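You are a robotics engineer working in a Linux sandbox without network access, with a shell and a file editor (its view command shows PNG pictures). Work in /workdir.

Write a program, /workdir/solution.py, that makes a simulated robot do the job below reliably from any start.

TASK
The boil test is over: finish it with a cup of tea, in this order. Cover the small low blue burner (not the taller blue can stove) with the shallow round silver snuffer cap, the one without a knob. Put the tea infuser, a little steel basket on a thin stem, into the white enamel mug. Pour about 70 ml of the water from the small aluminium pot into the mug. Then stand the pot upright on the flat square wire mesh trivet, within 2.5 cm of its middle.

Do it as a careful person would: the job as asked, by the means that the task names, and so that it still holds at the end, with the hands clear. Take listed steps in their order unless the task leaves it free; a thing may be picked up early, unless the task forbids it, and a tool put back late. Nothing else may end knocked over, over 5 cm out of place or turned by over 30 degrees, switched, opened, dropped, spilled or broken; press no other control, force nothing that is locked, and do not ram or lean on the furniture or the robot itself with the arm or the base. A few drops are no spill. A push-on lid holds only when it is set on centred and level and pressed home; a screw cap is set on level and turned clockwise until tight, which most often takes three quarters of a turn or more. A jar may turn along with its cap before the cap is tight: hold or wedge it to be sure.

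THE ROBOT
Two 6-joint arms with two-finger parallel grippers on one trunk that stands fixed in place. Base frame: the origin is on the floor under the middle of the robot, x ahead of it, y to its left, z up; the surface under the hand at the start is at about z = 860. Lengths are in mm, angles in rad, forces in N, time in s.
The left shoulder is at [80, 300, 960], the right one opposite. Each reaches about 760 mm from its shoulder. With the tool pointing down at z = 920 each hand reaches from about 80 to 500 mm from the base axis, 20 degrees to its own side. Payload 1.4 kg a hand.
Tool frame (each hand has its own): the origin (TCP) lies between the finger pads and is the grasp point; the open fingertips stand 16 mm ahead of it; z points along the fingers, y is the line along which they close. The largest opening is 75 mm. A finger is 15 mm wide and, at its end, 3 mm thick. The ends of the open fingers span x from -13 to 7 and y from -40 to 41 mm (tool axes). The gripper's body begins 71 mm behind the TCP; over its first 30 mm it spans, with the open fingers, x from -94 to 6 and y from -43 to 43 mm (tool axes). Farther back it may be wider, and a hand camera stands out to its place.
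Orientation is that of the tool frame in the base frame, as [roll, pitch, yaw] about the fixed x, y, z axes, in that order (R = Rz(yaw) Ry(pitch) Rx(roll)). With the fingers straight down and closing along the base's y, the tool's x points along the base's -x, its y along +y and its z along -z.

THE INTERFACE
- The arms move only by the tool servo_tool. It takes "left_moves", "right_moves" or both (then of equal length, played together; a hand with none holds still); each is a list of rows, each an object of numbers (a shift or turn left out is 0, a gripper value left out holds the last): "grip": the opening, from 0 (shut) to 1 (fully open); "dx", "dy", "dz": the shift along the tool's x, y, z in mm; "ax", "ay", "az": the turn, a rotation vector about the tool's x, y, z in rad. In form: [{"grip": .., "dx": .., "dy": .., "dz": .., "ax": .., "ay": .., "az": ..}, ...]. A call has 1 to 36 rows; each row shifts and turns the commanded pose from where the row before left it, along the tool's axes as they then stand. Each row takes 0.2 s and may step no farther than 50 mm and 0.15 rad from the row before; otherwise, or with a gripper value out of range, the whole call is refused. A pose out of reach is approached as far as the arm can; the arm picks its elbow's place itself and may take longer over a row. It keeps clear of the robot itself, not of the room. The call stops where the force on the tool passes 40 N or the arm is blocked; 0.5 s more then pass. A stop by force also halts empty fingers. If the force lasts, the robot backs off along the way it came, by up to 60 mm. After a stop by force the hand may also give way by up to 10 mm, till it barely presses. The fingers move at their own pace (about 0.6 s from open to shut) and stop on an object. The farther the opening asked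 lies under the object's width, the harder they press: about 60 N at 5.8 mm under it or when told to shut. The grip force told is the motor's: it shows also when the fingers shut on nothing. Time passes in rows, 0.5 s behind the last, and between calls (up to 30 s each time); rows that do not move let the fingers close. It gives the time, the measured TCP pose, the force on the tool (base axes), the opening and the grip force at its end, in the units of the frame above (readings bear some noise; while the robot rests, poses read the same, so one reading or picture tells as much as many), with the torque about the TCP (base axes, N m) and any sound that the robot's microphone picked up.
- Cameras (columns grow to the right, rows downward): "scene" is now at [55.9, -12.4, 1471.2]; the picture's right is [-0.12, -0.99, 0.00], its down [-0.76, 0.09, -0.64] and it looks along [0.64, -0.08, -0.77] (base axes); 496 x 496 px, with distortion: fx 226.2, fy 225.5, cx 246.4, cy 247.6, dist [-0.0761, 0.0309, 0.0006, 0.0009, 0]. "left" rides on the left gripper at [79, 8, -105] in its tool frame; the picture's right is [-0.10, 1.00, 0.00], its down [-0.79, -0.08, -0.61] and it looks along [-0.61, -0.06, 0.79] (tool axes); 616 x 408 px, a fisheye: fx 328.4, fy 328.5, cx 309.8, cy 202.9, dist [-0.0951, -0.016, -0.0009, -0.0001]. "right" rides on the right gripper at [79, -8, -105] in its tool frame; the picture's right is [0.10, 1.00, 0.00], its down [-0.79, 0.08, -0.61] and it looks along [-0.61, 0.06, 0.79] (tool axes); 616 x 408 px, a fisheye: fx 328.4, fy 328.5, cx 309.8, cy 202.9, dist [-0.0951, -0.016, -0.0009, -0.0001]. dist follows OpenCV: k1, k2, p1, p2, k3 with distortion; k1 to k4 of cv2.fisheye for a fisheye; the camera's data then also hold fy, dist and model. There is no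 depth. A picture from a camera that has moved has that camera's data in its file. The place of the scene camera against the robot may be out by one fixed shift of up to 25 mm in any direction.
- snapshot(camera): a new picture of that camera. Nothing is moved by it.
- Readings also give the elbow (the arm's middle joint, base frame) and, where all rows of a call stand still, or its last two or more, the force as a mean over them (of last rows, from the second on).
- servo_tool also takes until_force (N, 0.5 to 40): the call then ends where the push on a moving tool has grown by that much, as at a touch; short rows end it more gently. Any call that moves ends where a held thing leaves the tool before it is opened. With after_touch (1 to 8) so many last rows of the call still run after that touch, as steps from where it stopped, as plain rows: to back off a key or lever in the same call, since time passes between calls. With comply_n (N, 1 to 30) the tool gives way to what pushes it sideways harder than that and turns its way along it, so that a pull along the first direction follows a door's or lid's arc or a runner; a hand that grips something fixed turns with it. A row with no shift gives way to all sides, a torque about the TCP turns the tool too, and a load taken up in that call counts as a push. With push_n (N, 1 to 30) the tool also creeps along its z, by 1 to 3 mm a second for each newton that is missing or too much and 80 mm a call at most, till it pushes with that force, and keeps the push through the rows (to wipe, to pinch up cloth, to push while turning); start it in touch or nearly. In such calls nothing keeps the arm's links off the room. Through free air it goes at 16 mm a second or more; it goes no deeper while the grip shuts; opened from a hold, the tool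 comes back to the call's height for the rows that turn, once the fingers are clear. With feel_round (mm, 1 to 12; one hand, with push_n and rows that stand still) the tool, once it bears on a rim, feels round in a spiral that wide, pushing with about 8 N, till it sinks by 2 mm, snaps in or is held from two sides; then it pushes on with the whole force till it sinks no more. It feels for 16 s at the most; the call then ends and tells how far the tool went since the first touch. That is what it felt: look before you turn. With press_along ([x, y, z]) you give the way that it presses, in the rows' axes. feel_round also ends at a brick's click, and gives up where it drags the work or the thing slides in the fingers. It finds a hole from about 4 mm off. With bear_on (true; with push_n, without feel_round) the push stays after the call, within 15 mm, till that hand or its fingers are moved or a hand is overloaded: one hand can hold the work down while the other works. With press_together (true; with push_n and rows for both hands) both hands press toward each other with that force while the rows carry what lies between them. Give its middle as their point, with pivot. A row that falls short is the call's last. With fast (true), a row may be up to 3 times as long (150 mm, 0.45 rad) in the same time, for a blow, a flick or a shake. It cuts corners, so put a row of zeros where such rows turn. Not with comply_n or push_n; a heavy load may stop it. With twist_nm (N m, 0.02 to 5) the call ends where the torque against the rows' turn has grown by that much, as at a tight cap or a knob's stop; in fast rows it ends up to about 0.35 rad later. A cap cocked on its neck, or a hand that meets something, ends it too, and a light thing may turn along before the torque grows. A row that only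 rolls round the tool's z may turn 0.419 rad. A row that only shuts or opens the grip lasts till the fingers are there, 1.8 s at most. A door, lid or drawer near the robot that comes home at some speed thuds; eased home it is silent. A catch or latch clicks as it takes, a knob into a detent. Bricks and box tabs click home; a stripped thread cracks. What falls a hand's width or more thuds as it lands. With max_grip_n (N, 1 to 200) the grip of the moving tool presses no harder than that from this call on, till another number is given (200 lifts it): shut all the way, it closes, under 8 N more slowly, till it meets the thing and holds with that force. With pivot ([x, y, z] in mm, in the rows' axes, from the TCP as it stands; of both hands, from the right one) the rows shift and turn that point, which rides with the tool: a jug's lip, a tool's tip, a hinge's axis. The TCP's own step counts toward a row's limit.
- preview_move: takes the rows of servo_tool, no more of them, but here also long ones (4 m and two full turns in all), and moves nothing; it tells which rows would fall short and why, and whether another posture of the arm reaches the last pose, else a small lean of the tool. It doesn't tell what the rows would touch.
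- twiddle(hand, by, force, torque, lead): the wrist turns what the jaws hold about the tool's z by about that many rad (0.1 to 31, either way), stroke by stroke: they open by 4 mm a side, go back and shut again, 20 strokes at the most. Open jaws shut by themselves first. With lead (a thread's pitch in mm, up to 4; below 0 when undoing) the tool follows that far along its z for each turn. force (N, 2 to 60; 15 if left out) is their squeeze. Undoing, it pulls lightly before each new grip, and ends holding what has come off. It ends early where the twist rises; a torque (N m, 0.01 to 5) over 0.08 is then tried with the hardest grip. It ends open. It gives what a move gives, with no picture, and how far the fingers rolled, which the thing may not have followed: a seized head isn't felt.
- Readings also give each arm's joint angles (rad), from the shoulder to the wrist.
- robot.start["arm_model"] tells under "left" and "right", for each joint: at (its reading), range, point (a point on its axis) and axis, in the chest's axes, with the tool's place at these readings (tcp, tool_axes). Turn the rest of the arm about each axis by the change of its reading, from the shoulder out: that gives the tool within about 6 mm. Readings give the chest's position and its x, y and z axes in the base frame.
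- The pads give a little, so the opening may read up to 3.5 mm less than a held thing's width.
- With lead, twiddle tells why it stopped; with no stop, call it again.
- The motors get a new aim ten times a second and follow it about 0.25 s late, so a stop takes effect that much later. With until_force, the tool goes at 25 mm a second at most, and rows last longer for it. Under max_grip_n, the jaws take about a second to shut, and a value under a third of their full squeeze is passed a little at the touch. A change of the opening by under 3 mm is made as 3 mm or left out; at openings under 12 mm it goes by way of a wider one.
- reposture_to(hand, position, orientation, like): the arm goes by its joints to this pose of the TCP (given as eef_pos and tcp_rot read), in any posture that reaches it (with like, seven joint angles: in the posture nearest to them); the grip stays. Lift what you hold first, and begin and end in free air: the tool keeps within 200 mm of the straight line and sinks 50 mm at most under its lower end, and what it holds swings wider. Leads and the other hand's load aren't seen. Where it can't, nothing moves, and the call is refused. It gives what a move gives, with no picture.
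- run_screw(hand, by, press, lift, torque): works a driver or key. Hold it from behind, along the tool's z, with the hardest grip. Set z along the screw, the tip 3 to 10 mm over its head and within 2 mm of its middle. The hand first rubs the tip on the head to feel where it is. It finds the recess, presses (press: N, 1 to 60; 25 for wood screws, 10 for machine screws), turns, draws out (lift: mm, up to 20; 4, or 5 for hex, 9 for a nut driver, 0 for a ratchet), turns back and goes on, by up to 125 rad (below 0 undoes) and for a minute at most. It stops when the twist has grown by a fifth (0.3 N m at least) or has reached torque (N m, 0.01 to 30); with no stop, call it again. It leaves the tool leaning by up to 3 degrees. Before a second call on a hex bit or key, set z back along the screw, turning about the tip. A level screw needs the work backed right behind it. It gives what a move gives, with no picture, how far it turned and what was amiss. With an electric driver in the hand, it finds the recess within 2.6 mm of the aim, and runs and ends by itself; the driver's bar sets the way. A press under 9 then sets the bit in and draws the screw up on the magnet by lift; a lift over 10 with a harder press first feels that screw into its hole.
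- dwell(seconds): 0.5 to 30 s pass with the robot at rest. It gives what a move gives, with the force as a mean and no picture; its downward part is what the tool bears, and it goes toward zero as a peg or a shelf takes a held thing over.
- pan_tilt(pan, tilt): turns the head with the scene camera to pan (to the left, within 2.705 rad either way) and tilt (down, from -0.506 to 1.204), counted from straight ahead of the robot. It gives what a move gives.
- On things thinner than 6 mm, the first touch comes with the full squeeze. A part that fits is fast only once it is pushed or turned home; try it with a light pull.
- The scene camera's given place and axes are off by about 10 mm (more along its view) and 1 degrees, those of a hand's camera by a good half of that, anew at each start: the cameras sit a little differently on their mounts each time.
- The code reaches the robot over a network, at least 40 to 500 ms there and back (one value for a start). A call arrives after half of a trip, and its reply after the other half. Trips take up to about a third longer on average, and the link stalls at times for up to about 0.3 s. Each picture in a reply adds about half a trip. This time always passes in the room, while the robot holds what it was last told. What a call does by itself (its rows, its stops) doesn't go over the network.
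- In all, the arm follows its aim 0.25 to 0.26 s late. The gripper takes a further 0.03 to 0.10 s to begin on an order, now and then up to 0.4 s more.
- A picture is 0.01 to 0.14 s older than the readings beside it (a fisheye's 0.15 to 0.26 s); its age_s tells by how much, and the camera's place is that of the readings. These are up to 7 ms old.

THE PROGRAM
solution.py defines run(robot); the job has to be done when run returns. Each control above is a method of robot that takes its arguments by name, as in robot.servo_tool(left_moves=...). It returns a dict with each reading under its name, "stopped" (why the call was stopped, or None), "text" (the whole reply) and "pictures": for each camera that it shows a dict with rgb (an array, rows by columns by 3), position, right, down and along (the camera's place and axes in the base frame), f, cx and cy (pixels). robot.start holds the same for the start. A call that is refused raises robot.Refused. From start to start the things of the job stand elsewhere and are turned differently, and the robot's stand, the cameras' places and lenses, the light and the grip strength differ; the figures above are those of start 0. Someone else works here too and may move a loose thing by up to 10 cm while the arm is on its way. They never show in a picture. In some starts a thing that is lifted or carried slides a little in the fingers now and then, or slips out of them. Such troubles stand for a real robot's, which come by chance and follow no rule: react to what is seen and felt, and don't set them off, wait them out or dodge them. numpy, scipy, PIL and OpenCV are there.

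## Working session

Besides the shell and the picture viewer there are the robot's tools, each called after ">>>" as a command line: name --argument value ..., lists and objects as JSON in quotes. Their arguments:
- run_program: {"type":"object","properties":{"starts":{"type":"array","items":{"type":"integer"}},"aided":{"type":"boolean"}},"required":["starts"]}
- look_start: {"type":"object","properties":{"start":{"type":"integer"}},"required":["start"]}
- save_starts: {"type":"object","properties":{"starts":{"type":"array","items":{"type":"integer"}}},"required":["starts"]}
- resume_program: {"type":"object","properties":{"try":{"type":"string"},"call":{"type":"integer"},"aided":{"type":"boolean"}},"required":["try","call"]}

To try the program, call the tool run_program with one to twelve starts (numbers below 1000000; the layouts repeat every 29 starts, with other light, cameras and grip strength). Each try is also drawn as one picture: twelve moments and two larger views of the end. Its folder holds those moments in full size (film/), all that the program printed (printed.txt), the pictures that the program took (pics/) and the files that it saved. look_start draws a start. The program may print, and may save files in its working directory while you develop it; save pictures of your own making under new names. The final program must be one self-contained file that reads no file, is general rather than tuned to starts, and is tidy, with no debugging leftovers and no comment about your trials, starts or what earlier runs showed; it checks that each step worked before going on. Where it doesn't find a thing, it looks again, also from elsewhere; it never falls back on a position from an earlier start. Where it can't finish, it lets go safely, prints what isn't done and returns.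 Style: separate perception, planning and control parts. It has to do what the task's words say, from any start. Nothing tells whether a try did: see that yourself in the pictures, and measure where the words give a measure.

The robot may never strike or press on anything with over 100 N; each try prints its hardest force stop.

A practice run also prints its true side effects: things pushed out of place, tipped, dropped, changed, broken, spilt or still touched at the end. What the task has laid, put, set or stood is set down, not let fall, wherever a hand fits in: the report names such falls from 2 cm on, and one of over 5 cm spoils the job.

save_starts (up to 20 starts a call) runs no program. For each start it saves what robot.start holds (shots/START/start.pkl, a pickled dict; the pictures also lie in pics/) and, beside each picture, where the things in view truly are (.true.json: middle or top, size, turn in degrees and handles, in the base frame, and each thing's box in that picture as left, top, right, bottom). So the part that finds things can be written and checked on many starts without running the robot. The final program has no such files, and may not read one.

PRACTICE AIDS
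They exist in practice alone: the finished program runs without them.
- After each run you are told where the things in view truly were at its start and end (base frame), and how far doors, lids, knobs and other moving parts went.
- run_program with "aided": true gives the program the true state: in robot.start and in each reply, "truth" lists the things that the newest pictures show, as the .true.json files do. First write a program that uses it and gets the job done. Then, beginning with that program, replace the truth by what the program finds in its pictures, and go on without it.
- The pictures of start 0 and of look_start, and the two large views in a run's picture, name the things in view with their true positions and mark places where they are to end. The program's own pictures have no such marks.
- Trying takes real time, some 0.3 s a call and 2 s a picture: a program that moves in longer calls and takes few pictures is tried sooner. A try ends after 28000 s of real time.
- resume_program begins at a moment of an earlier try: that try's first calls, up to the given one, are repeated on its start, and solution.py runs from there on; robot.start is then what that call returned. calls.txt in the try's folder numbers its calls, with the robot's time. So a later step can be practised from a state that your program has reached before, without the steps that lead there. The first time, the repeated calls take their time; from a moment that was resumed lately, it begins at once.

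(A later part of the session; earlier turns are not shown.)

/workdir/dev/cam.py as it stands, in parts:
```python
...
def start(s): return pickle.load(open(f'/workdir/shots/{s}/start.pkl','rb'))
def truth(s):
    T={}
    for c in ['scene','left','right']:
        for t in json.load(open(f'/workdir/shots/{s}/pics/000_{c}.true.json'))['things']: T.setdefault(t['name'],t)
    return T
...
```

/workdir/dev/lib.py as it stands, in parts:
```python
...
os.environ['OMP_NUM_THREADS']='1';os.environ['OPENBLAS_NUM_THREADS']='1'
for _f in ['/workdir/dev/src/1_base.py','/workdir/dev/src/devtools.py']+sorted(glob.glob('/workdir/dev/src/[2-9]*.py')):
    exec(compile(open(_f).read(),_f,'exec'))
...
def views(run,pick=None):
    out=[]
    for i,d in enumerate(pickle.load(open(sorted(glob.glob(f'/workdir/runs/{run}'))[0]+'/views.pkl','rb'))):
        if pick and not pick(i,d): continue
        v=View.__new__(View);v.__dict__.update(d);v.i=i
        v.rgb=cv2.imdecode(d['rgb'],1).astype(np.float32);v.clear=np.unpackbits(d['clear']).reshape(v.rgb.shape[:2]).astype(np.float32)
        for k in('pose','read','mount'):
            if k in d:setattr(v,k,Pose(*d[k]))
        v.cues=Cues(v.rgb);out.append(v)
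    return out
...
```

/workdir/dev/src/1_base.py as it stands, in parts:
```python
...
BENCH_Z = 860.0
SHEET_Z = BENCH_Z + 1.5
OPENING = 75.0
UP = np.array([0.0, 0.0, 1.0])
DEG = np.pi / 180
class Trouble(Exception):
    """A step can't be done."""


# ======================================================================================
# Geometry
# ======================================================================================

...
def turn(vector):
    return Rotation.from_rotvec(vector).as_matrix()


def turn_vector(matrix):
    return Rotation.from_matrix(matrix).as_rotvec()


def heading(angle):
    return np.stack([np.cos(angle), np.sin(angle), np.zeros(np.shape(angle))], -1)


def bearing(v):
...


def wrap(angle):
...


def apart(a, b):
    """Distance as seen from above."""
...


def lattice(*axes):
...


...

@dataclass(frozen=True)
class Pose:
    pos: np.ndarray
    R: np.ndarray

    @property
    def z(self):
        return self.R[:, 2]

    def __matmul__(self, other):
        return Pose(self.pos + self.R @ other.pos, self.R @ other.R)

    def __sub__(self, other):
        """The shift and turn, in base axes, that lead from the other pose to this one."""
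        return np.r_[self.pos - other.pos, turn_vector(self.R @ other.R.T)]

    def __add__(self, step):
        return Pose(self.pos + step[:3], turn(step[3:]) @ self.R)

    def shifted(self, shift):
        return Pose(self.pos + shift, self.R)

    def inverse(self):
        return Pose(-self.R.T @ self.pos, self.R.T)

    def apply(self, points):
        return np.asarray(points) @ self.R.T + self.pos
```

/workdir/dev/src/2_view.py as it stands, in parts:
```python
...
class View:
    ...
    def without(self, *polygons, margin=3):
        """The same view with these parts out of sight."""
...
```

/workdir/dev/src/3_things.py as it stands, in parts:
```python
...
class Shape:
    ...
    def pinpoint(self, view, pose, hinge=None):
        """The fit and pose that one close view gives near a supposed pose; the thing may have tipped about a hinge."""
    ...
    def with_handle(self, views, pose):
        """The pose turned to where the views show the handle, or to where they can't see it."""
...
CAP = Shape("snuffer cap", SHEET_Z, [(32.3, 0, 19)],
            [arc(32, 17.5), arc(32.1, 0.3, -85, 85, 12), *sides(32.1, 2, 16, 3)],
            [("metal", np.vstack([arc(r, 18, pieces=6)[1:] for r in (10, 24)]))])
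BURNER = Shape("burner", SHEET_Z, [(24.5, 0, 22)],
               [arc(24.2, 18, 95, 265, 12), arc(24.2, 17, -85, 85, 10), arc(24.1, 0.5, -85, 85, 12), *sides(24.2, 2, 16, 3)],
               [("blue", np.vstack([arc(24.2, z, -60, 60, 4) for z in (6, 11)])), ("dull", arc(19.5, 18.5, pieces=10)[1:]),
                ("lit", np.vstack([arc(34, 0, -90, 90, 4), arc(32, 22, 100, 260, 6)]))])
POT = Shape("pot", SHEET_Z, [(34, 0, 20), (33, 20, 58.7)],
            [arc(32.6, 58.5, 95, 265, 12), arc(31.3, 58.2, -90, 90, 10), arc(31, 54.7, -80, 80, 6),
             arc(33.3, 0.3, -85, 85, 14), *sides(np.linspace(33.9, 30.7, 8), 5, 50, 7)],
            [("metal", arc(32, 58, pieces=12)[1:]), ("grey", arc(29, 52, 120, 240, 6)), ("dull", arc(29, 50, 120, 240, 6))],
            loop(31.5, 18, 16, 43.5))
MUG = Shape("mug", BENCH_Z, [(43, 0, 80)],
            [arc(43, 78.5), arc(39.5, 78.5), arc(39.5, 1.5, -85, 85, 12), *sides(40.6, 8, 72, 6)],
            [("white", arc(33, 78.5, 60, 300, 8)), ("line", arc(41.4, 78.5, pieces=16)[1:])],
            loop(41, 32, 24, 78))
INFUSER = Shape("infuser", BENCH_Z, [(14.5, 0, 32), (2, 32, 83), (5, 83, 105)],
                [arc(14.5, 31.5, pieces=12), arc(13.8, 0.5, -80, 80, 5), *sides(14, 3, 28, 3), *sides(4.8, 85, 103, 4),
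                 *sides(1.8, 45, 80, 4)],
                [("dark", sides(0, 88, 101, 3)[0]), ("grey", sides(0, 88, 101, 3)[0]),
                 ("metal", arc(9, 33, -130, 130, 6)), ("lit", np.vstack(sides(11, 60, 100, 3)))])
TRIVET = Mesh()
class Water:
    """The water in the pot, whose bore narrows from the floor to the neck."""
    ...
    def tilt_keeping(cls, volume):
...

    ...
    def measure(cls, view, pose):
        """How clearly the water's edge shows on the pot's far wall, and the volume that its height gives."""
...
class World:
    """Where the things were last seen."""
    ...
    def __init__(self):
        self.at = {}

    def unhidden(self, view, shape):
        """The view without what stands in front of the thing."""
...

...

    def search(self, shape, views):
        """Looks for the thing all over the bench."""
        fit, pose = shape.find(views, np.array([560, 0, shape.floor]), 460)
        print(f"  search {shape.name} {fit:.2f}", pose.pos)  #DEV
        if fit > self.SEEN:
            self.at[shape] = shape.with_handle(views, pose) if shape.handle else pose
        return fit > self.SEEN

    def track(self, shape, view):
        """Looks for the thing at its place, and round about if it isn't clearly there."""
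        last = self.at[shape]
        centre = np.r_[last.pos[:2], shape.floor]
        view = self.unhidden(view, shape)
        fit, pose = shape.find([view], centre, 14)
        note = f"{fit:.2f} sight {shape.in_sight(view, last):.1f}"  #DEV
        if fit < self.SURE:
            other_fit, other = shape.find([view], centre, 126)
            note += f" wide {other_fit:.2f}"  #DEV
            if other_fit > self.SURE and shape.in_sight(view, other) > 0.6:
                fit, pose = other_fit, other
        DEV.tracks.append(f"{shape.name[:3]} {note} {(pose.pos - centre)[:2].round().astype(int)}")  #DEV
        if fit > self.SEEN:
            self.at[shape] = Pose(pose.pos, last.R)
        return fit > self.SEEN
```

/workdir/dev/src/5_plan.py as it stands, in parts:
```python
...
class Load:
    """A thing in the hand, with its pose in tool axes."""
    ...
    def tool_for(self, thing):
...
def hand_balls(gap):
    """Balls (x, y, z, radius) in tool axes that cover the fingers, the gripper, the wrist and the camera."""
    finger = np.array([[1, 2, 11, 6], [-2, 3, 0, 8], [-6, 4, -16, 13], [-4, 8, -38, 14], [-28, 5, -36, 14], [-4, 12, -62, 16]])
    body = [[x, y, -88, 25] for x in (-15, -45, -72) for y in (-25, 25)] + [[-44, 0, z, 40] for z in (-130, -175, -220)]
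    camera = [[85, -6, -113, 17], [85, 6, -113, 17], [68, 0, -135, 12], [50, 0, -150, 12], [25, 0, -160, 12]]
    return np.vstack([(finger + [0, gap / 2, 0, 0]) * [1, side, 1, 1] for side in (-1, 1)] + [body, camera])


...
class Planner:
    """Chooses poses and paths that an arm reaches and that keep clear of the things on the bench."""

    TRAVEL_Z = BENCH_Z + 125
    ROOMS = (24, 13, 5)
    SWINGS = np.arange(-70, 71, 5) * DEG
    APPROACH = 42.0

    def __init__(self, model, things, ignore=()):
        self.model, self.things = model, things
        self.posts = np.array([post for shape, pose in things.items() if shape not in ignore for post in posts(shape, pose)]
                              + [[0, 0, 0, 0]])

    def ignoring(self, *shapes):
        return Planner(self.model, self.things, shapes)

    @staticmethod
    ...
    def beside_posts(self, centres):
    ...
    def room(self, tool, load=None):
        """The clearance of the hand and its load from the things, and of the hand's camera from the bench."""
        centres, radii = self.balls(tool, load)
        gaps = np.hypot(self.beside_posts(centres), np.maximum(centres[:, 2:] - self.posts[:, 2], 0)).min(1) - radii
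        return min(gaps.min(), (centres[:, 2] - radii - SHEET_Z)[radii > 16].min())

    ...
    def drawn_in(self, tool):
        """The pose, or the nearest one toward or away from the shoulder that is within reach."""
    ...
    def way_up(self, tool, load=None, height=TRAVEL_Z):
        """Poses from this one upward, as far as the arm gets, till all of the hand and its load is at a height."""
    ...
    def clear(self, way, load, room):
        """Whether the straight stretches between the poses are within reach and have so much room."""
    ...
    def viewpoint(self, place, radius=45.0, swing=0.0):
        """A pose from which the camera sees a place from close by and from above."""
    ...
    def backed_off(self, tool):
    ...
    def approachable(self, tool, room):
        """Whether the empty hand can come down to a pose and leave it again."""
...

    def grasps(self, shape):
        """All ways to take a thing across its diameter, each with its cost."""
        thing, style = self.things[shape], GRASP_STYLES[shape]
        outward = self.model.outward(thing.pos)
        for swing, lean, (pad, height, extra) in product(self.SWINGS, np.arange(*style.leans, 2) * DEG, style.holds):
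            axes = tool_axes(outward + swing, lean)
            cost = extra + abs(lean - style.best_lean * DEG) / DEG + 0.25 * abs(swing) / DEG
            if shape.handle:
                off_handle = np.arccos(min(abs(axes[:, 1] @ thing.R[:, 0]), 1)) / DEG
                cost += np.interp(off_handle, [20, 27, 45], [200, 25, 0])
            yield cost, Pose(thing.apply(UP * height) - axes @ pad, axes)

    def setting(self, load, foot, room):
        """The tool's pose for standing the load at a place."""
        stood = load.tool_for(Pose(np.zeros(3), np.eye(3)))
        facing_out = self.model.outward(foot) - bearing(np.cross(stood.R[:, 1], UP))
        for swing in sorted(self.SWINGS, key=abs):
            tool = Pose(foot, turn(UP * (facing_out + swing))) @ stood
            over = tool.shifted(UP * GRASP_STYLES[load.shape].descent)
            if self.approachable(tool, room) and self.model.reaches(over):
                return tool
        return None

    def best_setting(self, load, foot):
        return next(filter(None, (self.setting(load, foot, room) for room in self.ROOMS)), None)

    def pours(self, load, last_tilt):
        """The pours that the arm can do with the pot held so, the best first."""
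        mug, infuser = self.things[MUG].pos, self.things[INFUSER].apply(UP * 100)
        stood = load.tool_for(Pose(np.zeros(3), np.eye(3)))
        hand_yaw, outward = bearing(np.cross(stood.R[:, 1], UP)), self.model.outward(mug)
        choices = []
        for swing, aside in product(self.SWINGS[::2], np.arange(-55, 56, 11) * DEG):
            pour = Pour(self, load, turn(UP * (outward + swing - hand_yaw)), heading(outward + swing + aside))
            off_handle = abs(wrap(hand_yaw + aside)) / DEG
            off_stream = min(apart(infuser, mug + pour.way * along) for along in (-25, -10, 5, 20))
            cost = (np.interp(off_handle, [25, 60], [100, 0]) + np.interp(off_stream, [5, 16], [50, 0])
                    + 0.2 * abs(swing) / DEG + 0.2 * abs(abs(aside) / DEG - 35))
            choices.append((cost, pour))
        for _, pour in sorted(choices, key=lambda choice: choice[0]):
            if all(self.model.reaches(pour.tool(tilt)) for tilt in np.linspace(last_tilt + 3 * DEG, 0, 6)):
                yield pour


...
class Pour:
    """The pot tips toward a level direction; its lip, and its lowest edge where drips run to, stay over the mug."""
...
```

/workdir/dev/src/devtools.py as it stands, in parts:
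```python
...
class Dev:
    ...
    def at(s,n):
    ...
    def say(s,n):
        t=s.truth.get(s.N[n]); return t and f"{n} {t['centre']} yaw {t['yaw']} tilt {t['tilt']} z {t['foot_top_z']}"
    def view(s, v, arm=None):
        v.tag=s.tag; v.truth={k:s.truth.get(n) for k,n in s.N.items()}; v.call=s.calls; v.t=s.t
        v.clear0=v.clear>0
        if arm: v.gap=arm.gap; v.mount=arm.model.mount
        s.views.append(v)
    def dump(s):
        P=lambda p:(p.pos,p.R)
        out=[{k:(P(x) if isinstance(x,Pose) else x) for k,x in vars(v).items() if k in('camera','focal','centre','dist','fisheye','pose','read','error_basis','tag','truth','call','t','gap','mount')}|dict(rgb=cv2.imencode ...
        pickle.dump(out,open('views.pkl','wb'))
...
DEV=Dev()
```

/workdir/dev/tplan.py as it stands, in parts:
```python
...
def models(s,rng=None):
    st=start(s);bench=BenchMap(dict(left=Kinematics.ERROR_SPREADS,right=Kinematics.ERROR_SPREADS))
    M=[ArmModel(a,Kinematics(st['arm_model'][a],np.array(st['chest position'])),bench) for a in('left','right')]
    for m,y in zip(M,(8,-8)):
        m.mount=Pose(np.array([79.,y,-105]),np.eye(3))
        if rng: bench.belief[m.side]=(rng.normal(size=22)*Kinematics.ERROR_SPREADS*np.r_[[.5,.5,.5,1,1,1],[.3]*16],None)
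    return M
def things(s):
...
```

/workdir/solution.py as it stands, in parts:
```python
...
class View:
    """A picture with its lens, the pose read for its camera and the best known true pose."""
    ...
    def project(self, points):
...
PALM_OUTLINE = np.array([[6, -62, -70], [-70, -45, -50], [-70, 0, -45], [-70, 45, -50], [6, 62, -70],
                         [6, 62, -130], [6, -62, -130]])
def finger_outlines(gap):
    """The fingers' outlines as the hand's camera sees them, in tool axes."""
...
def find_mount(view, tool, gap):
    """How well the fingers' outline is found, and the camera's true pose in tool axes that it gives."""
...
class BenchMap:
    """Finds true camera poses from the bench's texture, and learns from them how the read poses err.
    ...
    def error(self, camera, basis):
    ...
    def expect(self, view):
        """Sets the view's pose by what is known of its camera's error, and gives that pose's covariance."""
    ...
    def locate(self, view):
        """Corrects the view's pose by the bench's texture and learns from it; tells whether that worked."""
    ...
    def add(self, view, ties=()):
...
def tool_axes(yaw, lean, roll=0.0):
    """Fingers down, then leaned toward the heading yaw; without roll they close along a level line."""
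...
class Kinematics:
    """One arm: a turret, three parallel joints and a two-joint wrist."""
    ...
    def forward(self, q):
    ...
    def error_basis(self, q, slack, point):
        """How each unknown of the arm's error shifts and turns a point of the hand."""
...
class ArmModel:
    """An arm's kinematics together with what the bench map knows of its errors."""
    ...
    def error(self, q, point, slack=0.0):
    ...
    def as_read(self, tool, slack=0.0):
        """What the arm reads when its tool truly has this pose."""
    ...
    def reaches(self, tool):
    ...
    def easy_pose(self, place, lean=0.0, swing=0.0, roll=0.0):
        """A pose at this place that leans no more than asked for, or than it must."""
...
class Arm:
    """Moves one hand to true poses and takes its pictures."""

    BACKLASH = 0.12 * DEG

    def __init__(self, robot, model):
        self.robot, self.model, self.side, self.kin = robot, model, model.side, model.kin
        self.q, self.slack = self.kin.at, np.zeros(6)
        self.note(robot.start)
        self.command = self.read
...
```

```bash
cd /workdir/dev; python3 - <<'E'
p='/workdir/dev/src/5_plan.py';s=open(p).read()
s=s.replace("for z in (-130, -175, -220)]","for z in (-130, -170)]")
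s=s.replace("camera = [[85, -6, -113, 17], [85, 6, -113, 17],","camera = [[83, -7, -112, 14], [83, 7, -112, 14],")
s=s.replace("return min(gaps.min(), (centres[:, 2] - radii - SHEET_Z)[radii > 16].min())","return min(gaps.min(), 2.5 * (tool.apply(self.LENS)[2] - 14 - SHEET_Z))")
s=s.replace('''"""The clearance of the hand and its load from the things, and of the hand's camera from the bench."""''','''"""The clearance of the hand and its load from the things; the camera needs less from the flat bench."""''')
s=s.replace("    APPROACH = 42.0\n","    APPROACH = 42.0\n    LENS = np.array([79.0, 0.0, -105.0])\n")
a=s.index("    def grasps(");b=s.index("    def setting(")
s=s[:a]+'''    def lookout(self, tool, load, target):
        """A pose above and behind this one from which the loaded hand's camera sees the target's top."""
        top = self.things[target].pos + UP * target.height + heading(np.arange(12) * 30 * DEG) * (target.radius + 8)
        for lift, back in product(np.arange(0, 141, 20) + (40 if target is TRIVET else 0), np.arange(0, 221, 20)):
            pose = tool.shifted(UP * lift - np.cross(tool.R[:, 1], UP) * back)
            x, _, z = (pose.inverse().apply(top) - self.model.mount.pos).T
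            if (x < -0.03 * z).all() and self.room(pose, load) > self.ROOMS[1] and self.model.reaches(pose):
                return pose
        return tool

    def grasps(self, shape, holds):
        """All ways to take a thing across its diameter, each with its cost."""
        thing, style = self.things[shape], GRASP_STYLES[shape]
        outward = self.model.outward(thing.pos)
        for swing, lean, (pad, height, extra) in product(self.SWINGS, np.arange(*style.leans, 2) * DEG, holds):
            axes = tool_axes(outward + swing, lean)
            cost = extra + abs(lean / DEG - style.best_lean) + 0.25 * abs(swing) / DEG
            if shape.handle and height < shape.handle[0][1] + 12:
                off_handle = np.arccos(min(abs(axes[:, 1] @ thing.R[:, 0]), 1)) / DEG
                if off_handle < 33:
                    continue
                cost += max(48 - off_handle, 0)
            yield cost, Pose(thing.apply(UP * height) - axes @ pad, axes)

'''+s[b:]
a=s.index("    def setting(");b=s.index("    def pours(")
s=s[:a]+'''    def setting(self, load, foot, room):
        """The tool's pose for standing the load at a place."""
        stood = load.tool_for(Pose(np.zeros(3), np.eye(3)))
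        facing_out = self.model.outward(foot) - bearing(np.cross(stood.R[:, 1], UP))
        planner = self.ignoring(load.shape, *(shape for shape, pose in self.things.items() if apart(pose.pos, foot) < 25))
        for swing in sorted(self.SWINGS, key=abs):
            tool = Pose(foot, turn(UP * (facing_out + swing))) @ stood
            if self.model.reaches(tool.shifted(UP * GRASP_STYLES[load.shape].descent)) and planner.approachable(tool, room):
                return tool
        return None

    def best_setting(self, load, foot):
        return next(filter(None, (self.setting(load, foot, room) for room in self.ROOMS)), None)

    def free_places(self, shape):
        """Places nearer to the robot where the thing could stand for a while, the handiest first."""
        here = self.things[shape].pos
        feet = lattice(np.arange(400, max(here[0] - 50, 520), 20), np.arange(-160, 161, 20), [BENCH_Z])
        others = self.ignoring(shape).beside_posts(feet).min(1)
        room = np.minimum(others, apart(feet, self.things[TRIVET].pos) - 25) - shape.radius
        cost = (0.2 * np.abs(feet[:, 1]) if shape is INFUSER else 0.5 * apart(feet, here)) - np.minimum(others, 110)
        return [feet[i] for i in cost.argsort() if room[i] > 30 and apart(feet[i], here) > 45]

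'''+s[b:]
a=s.index("@dataclass(frozen=True)\nclass GraspStyle")
s=s[:a]+'''@dataclass(frozen=True)
class GraspStyle:
    leans: tuple      # range of the hand's lean, in degrees
    best_lean: float
    force: float
    gaps: tuple       # range of the opening when the thing is held
    descent: float    # how far it comes straight down to its goal
    holds: list       # each a point of the pads, the height on the thing's axis that it goes to, and a cost
    far_holds: list   # more of them, which reach farther but serve only to bring the thing closer


GRASP_STYLES = {
    CAP: GraspStyle((20, 60), 38, 20, (56, 68), 32, [([-1, 0, 7], 14.5, 0), ([-2, 0, 11], 14, 8)], [([0, 0, 12], 19, 20)]),
    INFUSER: GraspStyle((14, 58), 28, 25, (4, 14), 88, [([-1, 0, 6], 95, 0)], []),
    POT: GraspStyle((36, 76), 46, 60, (56, 69), 20, [([-1, 0, 3], 43, 0), ([-2, 0, 7], 45, 8)], [([0, 0, 11], 59, 25)]),
}


def choose_grasp(planners, shape, usable, far=False):
    """The planner and pose of the roomiest and cheapest grasp with which the rest of the step can be done."""
    holds = GRASP_STYLES[shape].holds + GRASP_STYLES[shape].far_holds * far
    choices = [(cost, planner, tool) for planner in (one.ignoring(shape) for one in planners)
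               for cost, tool in planner.grasps(shape, holds) if planner.model.kin.inverse(tool)[1] > -25]
    verdicts = {}
    for room, (cost, planner, tool) in product(Planner.ROOMS, sorted(choices, key=lambda choice: choice[0])):
        load = Load(shape, tool.inverse() @ planner.things[shape])
        kind = (room, planner, *load.pose.pos.round(1))
        if verdicts.get(kind, True) and planner.approachable(tool, room):
            verdicts[kind] = usable(planner, load, room)
            if verdicts[kind]:
                DEV.plan = (room, round(cost))  #DEV
                return planner, tool
    return None


'''
open(p,'w').write(s)
E
cat > src/6_arm.py <<'E'
# ======================================================================================
# Control: one arm
# ======================================================================================

class Arm:
    """Moves one hand to true poses and takes its pictures."""

    BACKLASH = 0.12 * DEG
    CORRECTION = np.array([8, 8, 8, 0.04, 0.04, 0.04])

    def __init__(self, robot, model):
        self.robot, self.model, self.side, self.kin = robot, model, model.side, model.kin
        self.sign = 1 if self.side == "left" else -1
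        self.q, self.slack, self.load = self.kin.at, np.zeros(6), None
        self.note(robot.start)
        self.command = self.read

    def note(self, reply):
        def reading(name):
            return np.array(reply[f"{self.side}_{name}"], float)

        self.read = Pose(reading("eef_pos"), Rotation.from_euler("xyz", reading("tcp_rot")).as_matrix())
        self.gap, self.stopped = float(reading("finger_gap")), reply["stopped"]
        q = self.kin.inverse(self.read)[0]
        self.q, self.slack = q, np.clip(self.slack + (q - self.q) / self.BACKLASH, -1, 1)
        self.reply = reply  #DEV

    @property
    def pose(self):
        return self.read + self.model.error(self.q, self.read.pos, self.slack)

    def play(self, commands, grip=None, **options):
        """Sends a list of commanded poses, one for each 0.2 s."""
        for first in range(0, len(commands), 36):
            rows = []
            for command in commands[first:first + 36]:
                step = self.command.inverse() @ command
                rows.append(dict(zip(("dx", "dy", "dz", "ax", "ay", "az"), map(float, [*step.pos, *turn_vector(step.R)]))))
                self.command = command
            if grip is not None:
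                rows[0]["grip"] = float(np.clip(grip / OPENING, 0, 1))
            self.note(self.robot.servo_tool(**{f"{self.side}_moves": rows}, **options))
            if self.stopped:
                print("  STOP", DEV.calls, self.side, self.pose.pos.round(1), self.reply["text"][:400])  #DEV
                self.command = self.read
                raise Setback(f"the {self.side} arm stopped: {self.stopped}")

    @staticmethod
    def stretch(start, end, speed):
        way = end - start
        rows = int(max(np.linalg.norm(way[:3]), 300 * np.linalg.norm(way[3:])) / (0.2 * speed)) + 1
        return [start + way * part for part in np.arange(1, rows + 1) / rows]

    def follow(self, poses, speed=130.0):
        """Moves through true poses in straight lines; the speed is in mm/s."""
        commands = [self.command]
        for pose in poses:
            commands += self.stretch(commands[-1], self.model.as_read(pose, self.slack), speed)
        self.play(commands[1:])

    def swing_to(self, pose, speed=150.0):
        """Moves to a true pose by the joints, which keeps the way within reach."""
        goal = self.model.as_read(pose, self.slack)
        rows = int(1.2 * len(self.stretch(self.command, goal, speed))) + 2
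        between = np.linspace(self.kin.inverse(self.command)[0], self.kin.inverse(goal)[0], rows)[1:-1]
        self.play([self.kin.forward(q) for q in between] + [goal])

    def settle(self, pose, within=1.2, tries=3, speed=50.0):
        """Eases over to a true pose, and works off the joints' lag there; gives the distance that is left."""
        self.play(self.stretch(self.command, self.command + (self.model.as_read(pose, self.slack) - self.read), speed))
        for _ in range(tries):
            off = pose - self.pose
            if np.linalg.norm(off[:3]) < within and np.linalg.norm(off[3:]) < within * 0.5 * DEG:
                break
            self.play([self.command + np.clip(off, -self.CORRECTION, self.CORRECTION)])
        return np.linalg.norm(pose.pos - self.pose.pos)

    def grip(self, gap, force=None):
        self.play([self.command] * 2, grip=gap, **({"max_grip_n": force} if force else {}))

    def picture(self):
        self.play([self.command])
        return View(self.side, self.robot.snapshot(camera=self.side)["pictures"][self.side])

    def look(self):
        """A view with the fingers masked and the pose that the arm's model gives."""
        view = self.picture()
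        view.pose = view.read = self.read @ self.model.mount
        view = view.without(*(view.project(self.read.apply(shape)) for shape in [PALM_OUTLINE, *finger_outlines(self.gap)]))
        view.error_basis = self.kin.error_basis(self.q, self.slack, view.read.pos)
        self.model.bench.expect(view)
        DEV.view(view, self)  #DEV
        return view


E
cat > src/7_job.py <<'E'
# ======================================================================================
# Control: looking, picking and placing
# ======================================================================================

class Hands:
    """The two arms at the bench; one works while the other waits at its side."""

    # Poses of the left hand (x, y, z, lean, swing, roll; angles in degrees); those of the right one are mirrored.
    PARK = (300, 430, 1060, 8, 0, 0)
    OVER_BARE_WOOD = [(400, 320, 1030, 0, 0, 0), (330, 240, 1030, 0, 30, 0), (300, 120, 1040, 0, 0, 0)]
    OVERVIEWS = [(350, 170, 1080, 2, 0, 0), (440, 20, 1030, 15, 20, -20)]
    FAR_VIEWS = [(590, 130, 1080, 30, -15, 15), (480, 250, 1140, 35, -20, 0), (560, 60, 1020, 35, 10, 10)]

    def __init__(self, robot):
        self.robot, self.world = robot, World()
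        self.bench = BenchMap(dict(scene=np.r_[[14.0] * 3, [0.7 * DEG] * 3],
                                   left=Kinematics.ERROR_SPREADS, right=Kinematics.ERROR_SPREADS))
        chest = np.array(robot.start["chest position"])
        self.arms = {side: Arm(robot, ArmModel(side, Kinematics(robot.start["arm_model"][side], chest), self.bench))
                     for side in ("left", "right")}
        self.arm, self.taken_from = self.arms["left"], None

    @property
    def planner(self):
        return Planner(self.arm.model, self.world.at, [self.arm.load.shape] if self.arm.load else [])

    def planners(self):
        return [Planner(arm.model, self.world.at) for arm in self.arms.values()]

    # ---- moving

    def rise(self):
        self.arm.follow(self.planner.way_up(self.arm.pose, self.arm.load)[1:])

    def travel(self, pose):
        """Takes the empty hand to a pose, over the top of all the things."""
        self.rise()
        way = self.planner.way_up(pose)[::-1]
        self.arm.swing_to(way[0])
        self.arm.follow(way[1:], 100)

    def go(self, station):
        x, y, z, lean, swing, roll = station
        sign = self.arm.sign
        self.travel(self.arm.model.easy_pose(np.array([x, y * sign, z]), lean * DEG, swing * sign * DEG, roll * sign * DEG))

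    def use(self, side):
        if side != self.arm.side:
            self.go(self.PARK)
            self.arm = self.arms[side]

    def carry(self, pose):
        route = self.planner.route(self.arm.pose, pose, self.arm.load)
        if route is None:
            raise Setback(f"there is no clear way for the {self.arm.load.shape.name}")
        self.arm.follow(route, 80)
        self.check_grip()

    # ---- looking

    def prepare(self):
        """Learns where the cameras and hands truly are, and finds the things."""
        for side in self.arms:
            self.use(side)
            found = []
            for station in self.OVER_BARE_WOOD:
                self.go(station)
                found.append(find_mount(self.arm.picture(), self.arm.read, self.arm.gap))
                print("mount", side, round(found[-1][0], 2), found[-1][1].pos)  #DEV
                if found[-1][0] > 0.85:
                    break
            self.arm.model.mount = max(found, key=lambda one: one[0])[1]
        self.use("left")
        self.bench.add(View("scene", self.robot.snapshot(camera="scene")["pictures"]["scene"]))
        DEV.view(self.bench.tops[0].view)  #DEV
        views = self.survey(self.OVERVIEWS + self.FAR_VIEWS)
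        for shape in (MUG, POT, BURNER, CAP, INFUSER, TRIVET):
            if not self.world.search(shape, views):
                self.search(shape)

    def located_view(self):
        view = self.arm.look()
        ok = self.bench.locate(view)  #DEV
        print(f" v{len(DEV.views) - 1}", self.arm.side, ok, *view.info)  #DEV
        return view  #DEV
        self.bench.locate(view)
        return view

    def survey(self, stations):
        views = []
        for side, station in product(sorted(self.arms, key=self.arm.side.__ne__), stations):
            self.use(side)
            self.go(station)
            views.append(self.located_view())
        return views

    def search(self, shape):
        for stations in (self.OVERVIEWS, self.OVER_BARE_WOOD + self.FAR_VIEWS[1:]):
            if self.world.search(shape, self.survey(stations)):
                return
        raise Trouble(f"the {shape.name} isn't to be seen")

    def observe(self, view):
        """Brings the things' places up to date; gives those that the view shows."""
        held = self.arm.load and self.arm.load.shape
        if held:
            self.world.at[held] = self.arm.pose @ self.arm.load.pose
        seen = [shape for shape in self.world.loose() if shape is not held and self.world.track(shape, view)]
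        print(f"  v{len(DEV.views) - 1}", " | ".join(DEV.tracks)); DEV.tracks.clear()  #DEV
        return seen

    def close_view(self, shape, swing=0.0):
        """A view from above of the thing's place, by the nearer hand that can take one."""
        place = self.world.at[shape].apply(UP * shape.height / 2)
        for planner in sorted(self.planners(), key=lambda one: apart(one.model.kin.base, place) - 120 * (one.model is self.arm.model)):
            pose = planner.viewpoint(place, np.hypot(shape.radius, shape.height / 2), swing)
            if pose:
                self.use(planner.model.side)
                self.travel(pose)
                return self.located_view()
        raise Trouble(f"the {shape.name} is too far away")

    def inspect(self, shape):
        """Finds the thing anew from close by, and gives that view."""
        for _ in range(4):
            supposed = self.world.at[shape]
            view = self.close_view(shape)
            if shape not in self.observe(view):
                self.search(shape)
            elif apart(self.world.at[shape].pos, supposed.pos) < 15:
                return view
        raise Trouble(f"the {shape.name} can't be made out")

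    def glance(self):
        self.go(self.OVERVIEWS[0])
        self.observe(self.arm.look())

    # ---- handling

    def check_grip(self):
        low, high = GRASP_STYLES[self.arm.load.shape].gaps
        if not low < self.arm.gap < high:
            raise Setback(f"the {self.arm.load.shape.name} isn't in the hand")

    def check_load(self):
        """Measures how the load sits in the fingers; gives the view."""
        arm, shape = self.arm, self.arm.load.shape
        view = arm.look()
        self.check_grip()
        supposed = arm.pose @ arm.load.pose
        fit, seen = shape.pinpoint(view, supposed, hinge=arm.pose.R[:, 1])
        print(f"  v{len(DEV.views) - 1} load {fit:.2f} gap {arm.gap}", ((seen - supposed).reshape(2, 3) @ arm.pose.R / [[1], [DEG]]).round(1).ravel()[:5], DEV.cmp(shape, seen))  #DEV
        if fit > World.SEEN:
            arm.load = Load(shape, arm.pose.inverse() @ seen)
        return view

    def pick(self, shape, planner, tool):
        self.use(planner.model.side)
        arm, supposed = self.arm, self.world.at[shape]
        print(f"pick {shape.name} c{DEV.calls} {arm.side} lean {np.arccos(-tool.z[2]) / DEG:.0f} swing {wrap(bearing(tool.z) - planner.model.outward(tool.pos)) / DEG:.0f}", DEV.plan)  #DEV
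        ready = planner.backed_off(tool)
        self.travel(ready)
        arm.settle(ready, within=2, tries=1)
        view = arm.look()
        fit, seen = shape.pinpoint(view, supposed)
        print(f"  v{len(DEV.views) - 1} ready {fit:.2f}", seen.pos - supposed.pos, DEV.cmp(shape, seen))  #DEV
        if fit < World.SEEN or np.linalg.norm(seen.pos - supposed.pos) > 11:
            self.observe(view)
            raise Setback(f"the {shape.name} isn't where it was")
        tool = tool.shifted(seen.pos - supposed.pos)
        arm.settle(tool.shifted(-22 * tool.z), within=1.5, tries=2)
        arm.settle(tool)
        arm.grip(0, GRASP_STYLES[shape].force)
        print("  shut", arm.gap, (arm.pose - tool)[:3], "lag", (arm.command - arm.read)[:3], DEV.cmp(shape, seen))  #DEV
        held = arm.pose.inverse() @ seen
        arm.load, self.taken_from = Load(shape, Pose(held.pos * [1, 0, 1], held.R)), seen.pos
        self.check_grip()
        arm.settle(planner.drawn_in(tool.shifted(15 * UP)) or tool, within=4, tries=1)
        self.check_load()

    def bring_to(self, target, pose_at_target):
        """Carries the load to a pose that depends on the target's place, following the target if it is moved."""
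        for _ in range(4):
            supposed, pose = self.world.at[target], pose_at_target()
            for stop in (self.planner.lookout(pose, self.arm.load, target), pose):
                if np.linalg.norm(stop.pos - self.arm.pose.pos) > 5:
                    self.carry(stop)
                    self.arm.settle(stop, within=2, tries=1)
                    view = self.check_load()
                    lost = target not in self.observe(view) and self.world.in_sight(target, view) > 0.7
                    if lost:
                        raise Setback(f"the {target.name} isn't where it was")
                    if apart(self.world.at[target].pos, supposed.pos) > 10:
                        break
            else:
                return
        raise Setback(f"the {target.name} doesn't stay in its place")

    def setting(self, foot):
        tool = self.planner.best_setting(self.arm.load, foot)
        if tool is None:
            raise Setback(f"the {self.arm.load.shape.name} can't be set down there as it is held")
        return tool

    def over(self, foot):
        return self.setting(foot).shifted(UP * GRASP_STYLES[self.arm.load.shape].descent)

    def lower(self, foot):
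        """Lowers the load, as it is turned, till it stands at the place under it."""
        arm = self.arm
        tool = arm.load.tool_for(Pose(foot, turn(UP * bearing((arm.pose @ arm.load.pose).R[:, 0]))))
        descent = GRASP_STYLES[arm.load.shape].descent
        for height in (descent - 8, 10):
            if arm.settle(tool.shifted(UP * height), speed=40) > 6:
                raise Setback(f"something is under the {arm.load.shape.name}")
        arm.settle(tool.shifted(-1.5 * UP), tries=1, speed=25)
        print("  down", (arm.pose - tool)[:3], "lag", (arm.command - arm.read)[:3]); self.check_load()  #DEV

    def release(self):
        arm = self.arm
        if arm.load:
            self.world.at[arm.load.shape] = (arm.pose @ arm.load.pose).levelled()
        arm.load = None
        arm.grip(OPENING)
        arm.settle(self.planner.backed_off(arm.pose) or arm.pose, tries=0)

    def put_down(self, foot):
        self.carry(self.over(foot))
        self.check_load()
        self.lower(foot)
        self.release()

    def let_go(self):
        """Stands what the hand still holds back where it came from, and takes the hand up."""
        if self.arm.load and self.arm.gap > GRASP_STYLES[self.arm.load.shape].gaps[0]:
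            if np.linalg.norm((self.arm.pose @ self.arm.load.pose).pos - self.taken_from) > 8:
                self.put_down(self.taken_from)
        if self.arm.gap < OPENING - 3:
            self.release()
        self.rise()

    def shift(self, shape):
        """Stands a thing at a free place that is easy to reach."""
        for foot in self.planner.free_places(shape)[:24:4]:
            choice = choose_grasp(self.planners(), shape, lambda planner, load, room: planner.setting(load, foot, room), far=True)
            if choice:
                print("shift", shape.name, foot)  #DEV
                self.pick(shape, *choice)
                return self.put_down(foot)
        raise Trouble(f"the {shape.name} is out of reach")

    def take(self, shape, usable):
        """Picks a thing up so that it can be used; where that can't be done, first makes it easier to get at."""
        for _ in range(3):
            self.inspect(shape)
            choice = choose_grasp(self.planners(), shape, usable)
            if choice:
                return self.pick(shape, *choice)
            in_the_way = shape is CAP and min(apart(self.world.at[INFUSER].pos, self.world.at[one].pos) for one in (CAP, BURNER)) < 190
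            if in_the_way:
                self.inspect(INFUSER)
            self.shift(INFUSER if in_the_way else shape)
        raise Trouble(f"there is no way to take the {shape.name}")


# ======================================================================================
# Control: the job
# ======================================================================================

class Job:
    """Each step does its work and then checks it; one that hasn't worked raises Setback and is begun again."""

    WANTED = 70.0
    TRIES = 5
    CAP_SEAT, MUG_FLOOR = 3.5, 4.0

    def __init__(self, robot):
        self.hands = Hands(robot)
        self.world, self.at = self.hands.world, self.hands.world.at
        self.first_volume = None

    def attempt(self, step):
        for tries_left in reversed(range(self.TRIES)):
            try:
                self.hands.let_go()
                return step()
            except Setback as setback:
                print("SETBACK", DEV.calls, setback)  #DEV
                if not tries_left:
                    raise

    def snuff(self):
        def seat():
            return self.at[BURNER].pos + UP * self.CAP_SEAT

        hands = self.hands
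        hands.take(CAP, lambda planner, load, room: planner.setting(load, seat(), room))
        hands.bring_to(BURNER, lambda: hands.over(seat()))
        view = hands.check_load()
        fit, burner = BURNER.pinpoint(self.world.unhidden(view, BURNER), self.at[BURNER])
        print(f"  burner {fit:.2f}", burner.pos - self.at[BURNER].pos, DEV.cmp(BURNER, burner))  #DEV
        if fit < World.SEEN:
            raise Setback("the burner isn't under the cap")
        hands.lower(burner.pos + UP * self.CAP_SEAT)
        hands.release()
        view = hands.inspect(CAP)
        print("  END", self.at[CAP].pos - self.at[BURNER].pos, DEV.say("cap"), DEV.say("burner"))  #DEV
        if apart(self.at[CAP].pos, self.at[BURNER].pos) > 10:
            raise Setback("the cap isn't on the burner")
        self.world.join(BURNER, CAP)

    def infuse(self):
        def seat():
            return self.at[MUG].pos + UP * self.MUG_FLOOR + aside

        hands = self.hands
        hands.glance()
        aside = 14 * heading(hands.arms["right"].model.outward(self.at[MUG].pos) + 55 * DEG)
        hands.take(INFUSER, lambda planner, load, room: planner.setting(load, seat(), room))
        hands.bring_to(MUG, lambda: hands.over(seat()))
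        hands.lower(seat())
        hands.release()
        self.world.join(INFUSER, MUG)
        view = hands.inspect(MUG)
        print("  END", DEV.say("infuser"), DEV.say("mug"))  #DEV

    def measure_pot(self):
        """The volume in the pot; also finds its handle."""
        views = [self.hands.inspect(POT), self.hands.close_view(POT, 25 * DEG), self.hands.close_view(POT, -25 * DEG)]
        readings = [Water.measure(view, POT.pinpoint(view, self.at[POT])[1]) for view in views]
        print("  water", np.round(readings, 2).tolist(), "handle", bearing(self.at[POT].R[:, 0]) / DEG, bearing(POT.with_handle(views, self.at[POT]).R[:, 0]) / DEG, DEV.say("pot"))  #DEV
        self.at[POT] = POT.with_handle(views, self.at[POT])
        return np.median([volume for clarity, volume in readings])

    def serve(self):
        def seat():
            return self.at[TRIVET].pos + UP * TRIVET.height

        def usable(planner, load, room):
            return planner.setting(load, seat(), room) and next(planner.pours(load, last_tilt), None)

        def pour():
            best = next(hands.planner.pours(hands.arm.load, last_tilt), None)
            if best is None:
                raise Setback("the pot can't be poured as it is held")
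            return best

        hands = self.hands
        volume = self.measure_pot()
        self.first_volume = self.first_volume or volume
        first_tilt, last_tilt = Water.tilt_keeping(volume) - 8 * DEG, Water.tilt_keeping(self.first_volume - self.WANTED)
        hands.take(POT, usable)
        hands.bring_to(MUG, lambda: pour().tool(0))
        plan, arm = pour(), hands.arm
        print(f"pour c{DEV.calls} {first_tilt / DEG:.1f} {last_tilt / DEG:.1f} way {bearing(plan.way) / DEG:.0f} hand {bearing(plan.tool(0).z) / DEG:.0f}")  #DEV
        arm.follow([plan.tool(tilt) for tilt in np.linspace(0, first_tilt, 5)], 60)
        arm.settle(plan.tool(first_tilt), within=1.5, tries=2)
        hands.observe(hands.check_load())
        plan = Pour(hands.planner, arm.load, plan.upright, plan.way)
        lag = arm.command - arm.read
        arm.play([arm.model.as_read(plan.tool(tilt), arm.slack) + lag for tilt in np.linspace(first_tilt, last_tilt, 18)[1:]])
        print("  at last", (arm.pose - plan.tool(last_tilt))[:3], np.arccos((arm.pose @ arm.load.pose).z[2]) / DEG); hands.check_load()  #DEV
        arm.settle(plan.tool(last_tilt), within=1.5, tries=1)
        print("  at last", (arm.pose - plan.tool(last_tilt))[:3], np.arccos((arm.pose @ arm.load.pose).z[2]) / DEG); hands.check_load()  #DEV
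        arm.follow([plan.tool(tilt).shifted(8 * UP) for tilt in np.linspace(last_tilt, 0, 8)[1:]], 110)
        hands.bring_to(TRIVET, lambda: hands.over(seat()))
        hands.lower(seat())
        hands.release()
        left = self.measure_pot()
        print("  END poured", self.first_volume - left, self.at[POT].pos - self.at[TRIVET].pos, DEV.say("trivet"))  #DEV
        hands.inspect(MUG)  #DEV


def run(robot):
    job = Job(robot)
    steps = [("find the things", job.hands.prepare), ("cover the burner", job.snuff),
             ("put the infuser into the mug", job.infuse), ("pour the water and stand the pot on the trivet", job.serve)]
    try:
        while steps:
            DEV.tag = steps[0][0][:5]; print("==", steps[0][0], DEV.calls, DEV.t)  #DEV
            job.attempt(steps[0][1])
            steps.pop(0)
    except (Trouble, robot.Refused) as trouble:
        print(f"Not done: {'; '.join(name for name, _ in steps)} ({trouble})")
    job.attempt(lambda: job.hands.go(Hands.PARK))
_run = run  #DEV
def run(robot): DEV.run(_run, robot)  #DEV
E
python3 - <<'E'
p='/workdir/dev/src/1_base.py';s=open(p).read()
s=s.replace('''    """A step can't be done."""
''','''    """A step can't be done."""


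class Setback(Trouble):
    """A step has gone wrong, but may be tried again."""
''')
s=s.replace('''    def inverse(self):''','''    def levelled(self):
        return Pose(self.pos, turn(UP * bearing(self.R[:, 0])))

    def inverse(self):''')
open(p,'w').write(s)
p='/workdir/dev/src/3_things.py';s=open(p).read()
s=s.replace('''        self.at = {}

''','''        self.at, self.joined = {}, {}

    def join(self, inner, outer):
        """From now on the inner thing goes wherever the outer one is seen."""
        self.joined[inner] = outer

    def loose(self):
        return [shape for shape in self.at if shape not in self.joined]

    def move(self, shape, pose):
        for inner, outer in self.joined.items():
            if outer is shape:
                self.at[inner] = self.at[inner].shifted((pose.pos - self.at[shape].pos) * [1, 1, 0])
        self.at[shape] = pose

    def in_sight(self, shape, view):
        return shape.in_sight(self.unhidden(view, shape), self.at[shape])

''')
s=s.replace("self.at[shape] = shape.with_handle(views, pose) if shape.handle else pose","self.move(shape, shape.with_handle(views, pose) if shape.handle else pose)")
s=s.replace("            self.at[shape] = Pose(pose.pos, last.R)","            self.move(shape, Pose(pose.pos, last.R))")
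open(p,'w').write(s)
p='/workdir/dev/src/devtools.py';s=open(p).read()
s=s.replace("    def view(s, v, arm=None):","""    def cmp(s,shape,pose):
        n=shape.name.split()[-1];t=s.truth.get(s.N[n])
        if not t: return ''
        c=np.array(t['centre'],float)-dict(mug=16,pot=5).get(n,0)*heading((t['yaw']+90*(n=='pot'))*DEG)
        return f"vs truth {(pose.apply(UP*shape.height/2)-c).round(1)} tilt {np.arccos(min(pose.z[2],1))/DEG:.1f}/{t['tilt']}"
    def view(s, v, arm=None):""")
s=s.replace("if arm: v.gap=arm.gap; v.mount=arm.model.mount","if arm: v.gap=arm.gap; v.mount=arm.model.mount; v.tool=arm.pose; v.load=arm.load and arm.load.shape.name; v.held=arm.load and arm.load.pose")
s=s.replace("'gap','mount')}","'gap','mount','tool','load','held')}")
open(p,'w').write(s)
p='/workdir/dev/lib.py';s=open(p).read()
s=s.replace("for k in('pose','read','mount'):\n            if k in d:","for k in('pose','read','mount','tool','held'):\n            if d.get(k):")
open(p,'w').write(s)
E
cat > build.sh <<'E'
#!/bin/bash
cd /workdir/dev
if [ "$1" = final ]; then cat src/[1-9]*.py | grep -v '#DEV$' > ../solution.py
else cat src/1_base.py src/devtools.py src/[2-9]*.py $1 > ../solution.py; fi
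python3 -m py_compile ../solution.py && wc -l ../solution.py
E
chmod +x build.sh; ./build.sh; python3 tplan.py | tail -29 | awk 'NR%1==0' | cut -c1-110
```

```text
1673 ../solution.py
0 r l50 s0 (13, 12) | r l46 s0 (24, 18) | r l46 s-15 (24, 4) [0.6 0.2 0.2]
1 l l42 s-55 (5, 18) | r l52 s0 (24, 24) | NONE [0.9 0.2 0.2]
2 l l44 s-25 (24, 12) | r l56 s0 (24, 28) | r l50 s0 (24, 4) [0.2 0.2 0.2]
3 l l44 s0 (24, 6) | r l28 s0 (24, 0) | r l60 s25 (24, 25) [0.3 0.1 0.2]
4 l l40 s0 (24, 2) | r l34 s0 (24, 6) | r l66 s30 (5, 47) [0.2 0.1 0.2]
5 l l46 s0 (24, 8) | r l28 s0 (24, 0) | r l46 s0 (24, 0) [0.2 0.1 0.2]
6 l l50 s0 (24, 12) | r l28 s0 (24, 0) | r l46 s5 (24, 1) [0.3 0.1 0.2]
7 l l42 s0 (24, 4) | r l28 s0 (24, 0) | r l56 s25 (24, 16) [0.2 0.1 0.2]
8 l l42 s0 (24, 4) | r l56 s0 (24, 28) | r l66 s-10 (5, 35) [0.2 0.2 0.2]
9 l l44 s-5 (24, 7) | r l40 s0 (24, 12) | NONE [0.3 0.1 0.1]
10 l l42 s20 (13, 9) | NONE | r l46 s0 (24, 0) [1.1 0.4 0.1]
11 l l48 s-30 (24, 18) | r l42 s0 (24, 14) | l l62 s-5 (24, 39) [0.3 0.2 0.1]
12 l l52 s0 (5, 14) | r l44 s0 (24, 16) | r l50 s0 (24, 4) [0.6 0.1 0.2]
13 l l50 s0 (24, 12) | r l30 s0 (24, 2) | r l46 s0 (24, 0) [0.4 0.1 0.1]
14 l l42 s0 (24, 4) | r l28 s0 (24, 0) | r l46 s0 (24, 0) [0.2 0.1 0.1]
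15 l l38 s10 (24, 2) | r l46 s0 (24, 18) | r l46 s0 (24, 0) [0.1 0.1 0.1]
16 l l38 s5 (13, 1) | l l48 s0 (24, 20) | r l56 s0 (24, 10) [0.3 0.2 0.2]
17 l l38 s10 (24, 2) | l l52 s0 (24, 24) | NONE [0.1 0.1 0.3]
18 NONE | r l56 s0 (24, 28) | r l50 s0 (24, 4) [0.7 0.2 0.2]
19 l l44 s30 (24, 14) | r l50 s0 (24, 22) | r l54 s0 (24, 8) [0.3 0.1 0.1]
20 l l52 s0 (13, 14) | r l42 s0 (24, 14) | r l62 s-30 (24, 44) [0.4 0.1 0.2]
21 l l46 s5 (24, 9) | r l48 s0 (24, 20) | r l60 s-30 (24, 25) [0.3 0.2 0.2]
22 l l40 s-20 (24, 7) | l l36 s0 (24, 8) | l l60 s-10 (24, 17) [0.2 0.1 0.2]
23 l l50 s15 (24, 16) | r l40 s0 (24, 12) | r l46 s-20 (24, 5) [0.4 0.1 0.1]
24 l l48 s-20 (24, 15) | l l42 s0 (24, 14) | l l58 s-15 (24, 16) [0.2 0.1 0.2]
25 l l48 s-20 (24, 15) | r l56 s0 (24, 28) | r l54 s0 (24, 8) [0.4 0.1 0.1]
26 l l50 s0 (24, 20) | r l28 s0 (24, 0) | r l46 s0 (24, 0) [0.2 0.1 0.1]
27 l l44 s0 (24, 6) | r l28 s0 (24, 0) | l l58 s0 (24, 12) [0.2 0.1 0.2]
28 r l44 s0 (24, 6) | r l28 s0 (24, 0) | r l60 s25 (24, 33) [0.2 0.1 0.2]
```

>>> run_program --starts '[14]' --aided true

```text
start 14: the program ran to its end; ended at 127 s after 83 calls; force stops 0; side effects: snuffer is still touched; picture: runs/008_start14/film.png
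truly, at the start (base frame, mm): silver snuffer cap middle [605.0, 100.0, 871.0], turned -156.0 degrees; small blue burner middle [606.0, -8.0, 873.0], turned -84.0 degrees; steel tea infuser middle [482.0, 40.0, 912.0], turned 85.0 degrees; enamel mug middle [388.0, -198.0, 900.0], turned 31.0 degrees; aluminium pot middle [683.0, -88.0, 891.0], turned -88.0 degrees; mesh trivet top top [495.0, -20.0, 862.0], turned -90.0 degrees; scale power button middle [669.0, -232.0, 876.0], slid to -0.0 (shut 0.0, open 2.0); scale tare button middle [693.0, -315.0, 876.0], slid to -0.0 (shut 0.0, open 2.0); black digital scale middle [736.0, -257.0, 869.0], turned -74.0 degrees; white bottle cap middle [740.0, -395.0, 867.0], turned -90.0 degrees; green long lighter middle [619.0, 413.0, 870.0], turned -86.0 degrees; square mesh trivet middle [495.0, -20.0, 861.0], turned -90.0 degrees; teaspoon middle [605.0, -550.0, 867.0], turned -87.0 degrees; aluminium heat sheet middle [694.0, -20.0, 861.0], turned -90.0 degrees; aluminium pot lid middle [745.0, 355.0, 870.0], turned -90.0 degrees; dark weighing dish middle [853.0, -231.0, 875.0], turned -90.0 degrees
truly, at the end (base frame, mm): silver snuffer cap middle [598.0, -2.0, 898.0], turned 176.0 degrees; small blue burner middle [602.0, -7.0, 877.0], turned -87.0 degrees; steel tea infuser middle [482.0, 40.0, 912.0], turned 85.0 degrees; enamel mug middle [388.0, -198.0, 900.0], turned 31.0 degrees; aluminium pot middle [683.0, -88.0, 891.0], turned -88.0 degrees; mesh trivet top top [495.0, -20.0, 862.0], turned -90.0 degrees; aluminium heat sheet middle [694.0, -20.0, 861.0], turned -90.0 degrees; square mesh trivet middle [495.0, -20.0, 861.0], turned -90.0 degrees; small mesh pot stand middle [739.0, 18.0, 880.0],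 turned -62.0 degrees; flat brown burner middle [815.0, 85.0, 867.0], turned -30.0 degrees; scale power button middle [669.0, -232.0, 876.0], slid to -0.0 (shut 0.0, open 2.0); clear water bottle middle [852.0, -121.0, 958.0], turned -90.0 degrees; black digital scale middle [736.0, -257.0, 869.0], turned -74.0 degrees; braided probe lead middle [863.0, -138.0, 937.0]; tall blue can stove middle [882.0, 116.0, 885.0], turned -78.0 degrees; thermometer probe middle [856.0, -128.0, 981.0], turned -90.0 degrees
truly, parts that move: scale power button slides from 0 (shut) to 2 (open) mm: -0 at the start, -0 to -0 on the way, -0 at the end; scale tare button slides from 0 (shut) to 2 (open) mm: -0 at the start, -0 to -0 on the way, -0 at the end; thermometer power button slides from 0 (shut) to 2 (open) mm: -0 at the start, -0 to -0 on the way, -0 at the end; stopwatch start button slides from 0 (shut) to 2 (open) mm: -0 at the start, -0 to -0 on the way, -0 at the end; lighter trigger slides from 0 (shut) to 3 (open) mm: -0 at the start, -0 to -0 on the way, -0 at the end; stopwatch reset button slides from 0 (shut) to 2 (open) mm: -0 at the start, -0 to -0 on the way, -0 at the end
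CRASH ~~~~~~~~~~^^
  File "solution.py", line 1523, in let_go
    self.put_down(self.taken_from)
    ~~~~~~~~~~~~~^^^^^^^^^^^^^^^^^
  File "solution.py", line 1514, in put_down
    self.carry(self.over(foot))
               ~~~~~~~~~^^^^^^
  File "solution.py", line 1492, in over
    return self.setting(foot).shifted(UP * GRASP_STYLES[self.arm.load.shape].descent)
           ~~~~~~~~~~~~^^^^^^
  File "solution.py", line 1488, in setting
    raise Setback(f"the {self.arm.load.shape.name} can't be set down there as it is held")
<run_path>.Setback: the snuffer cap can't be set down there as it is held
```

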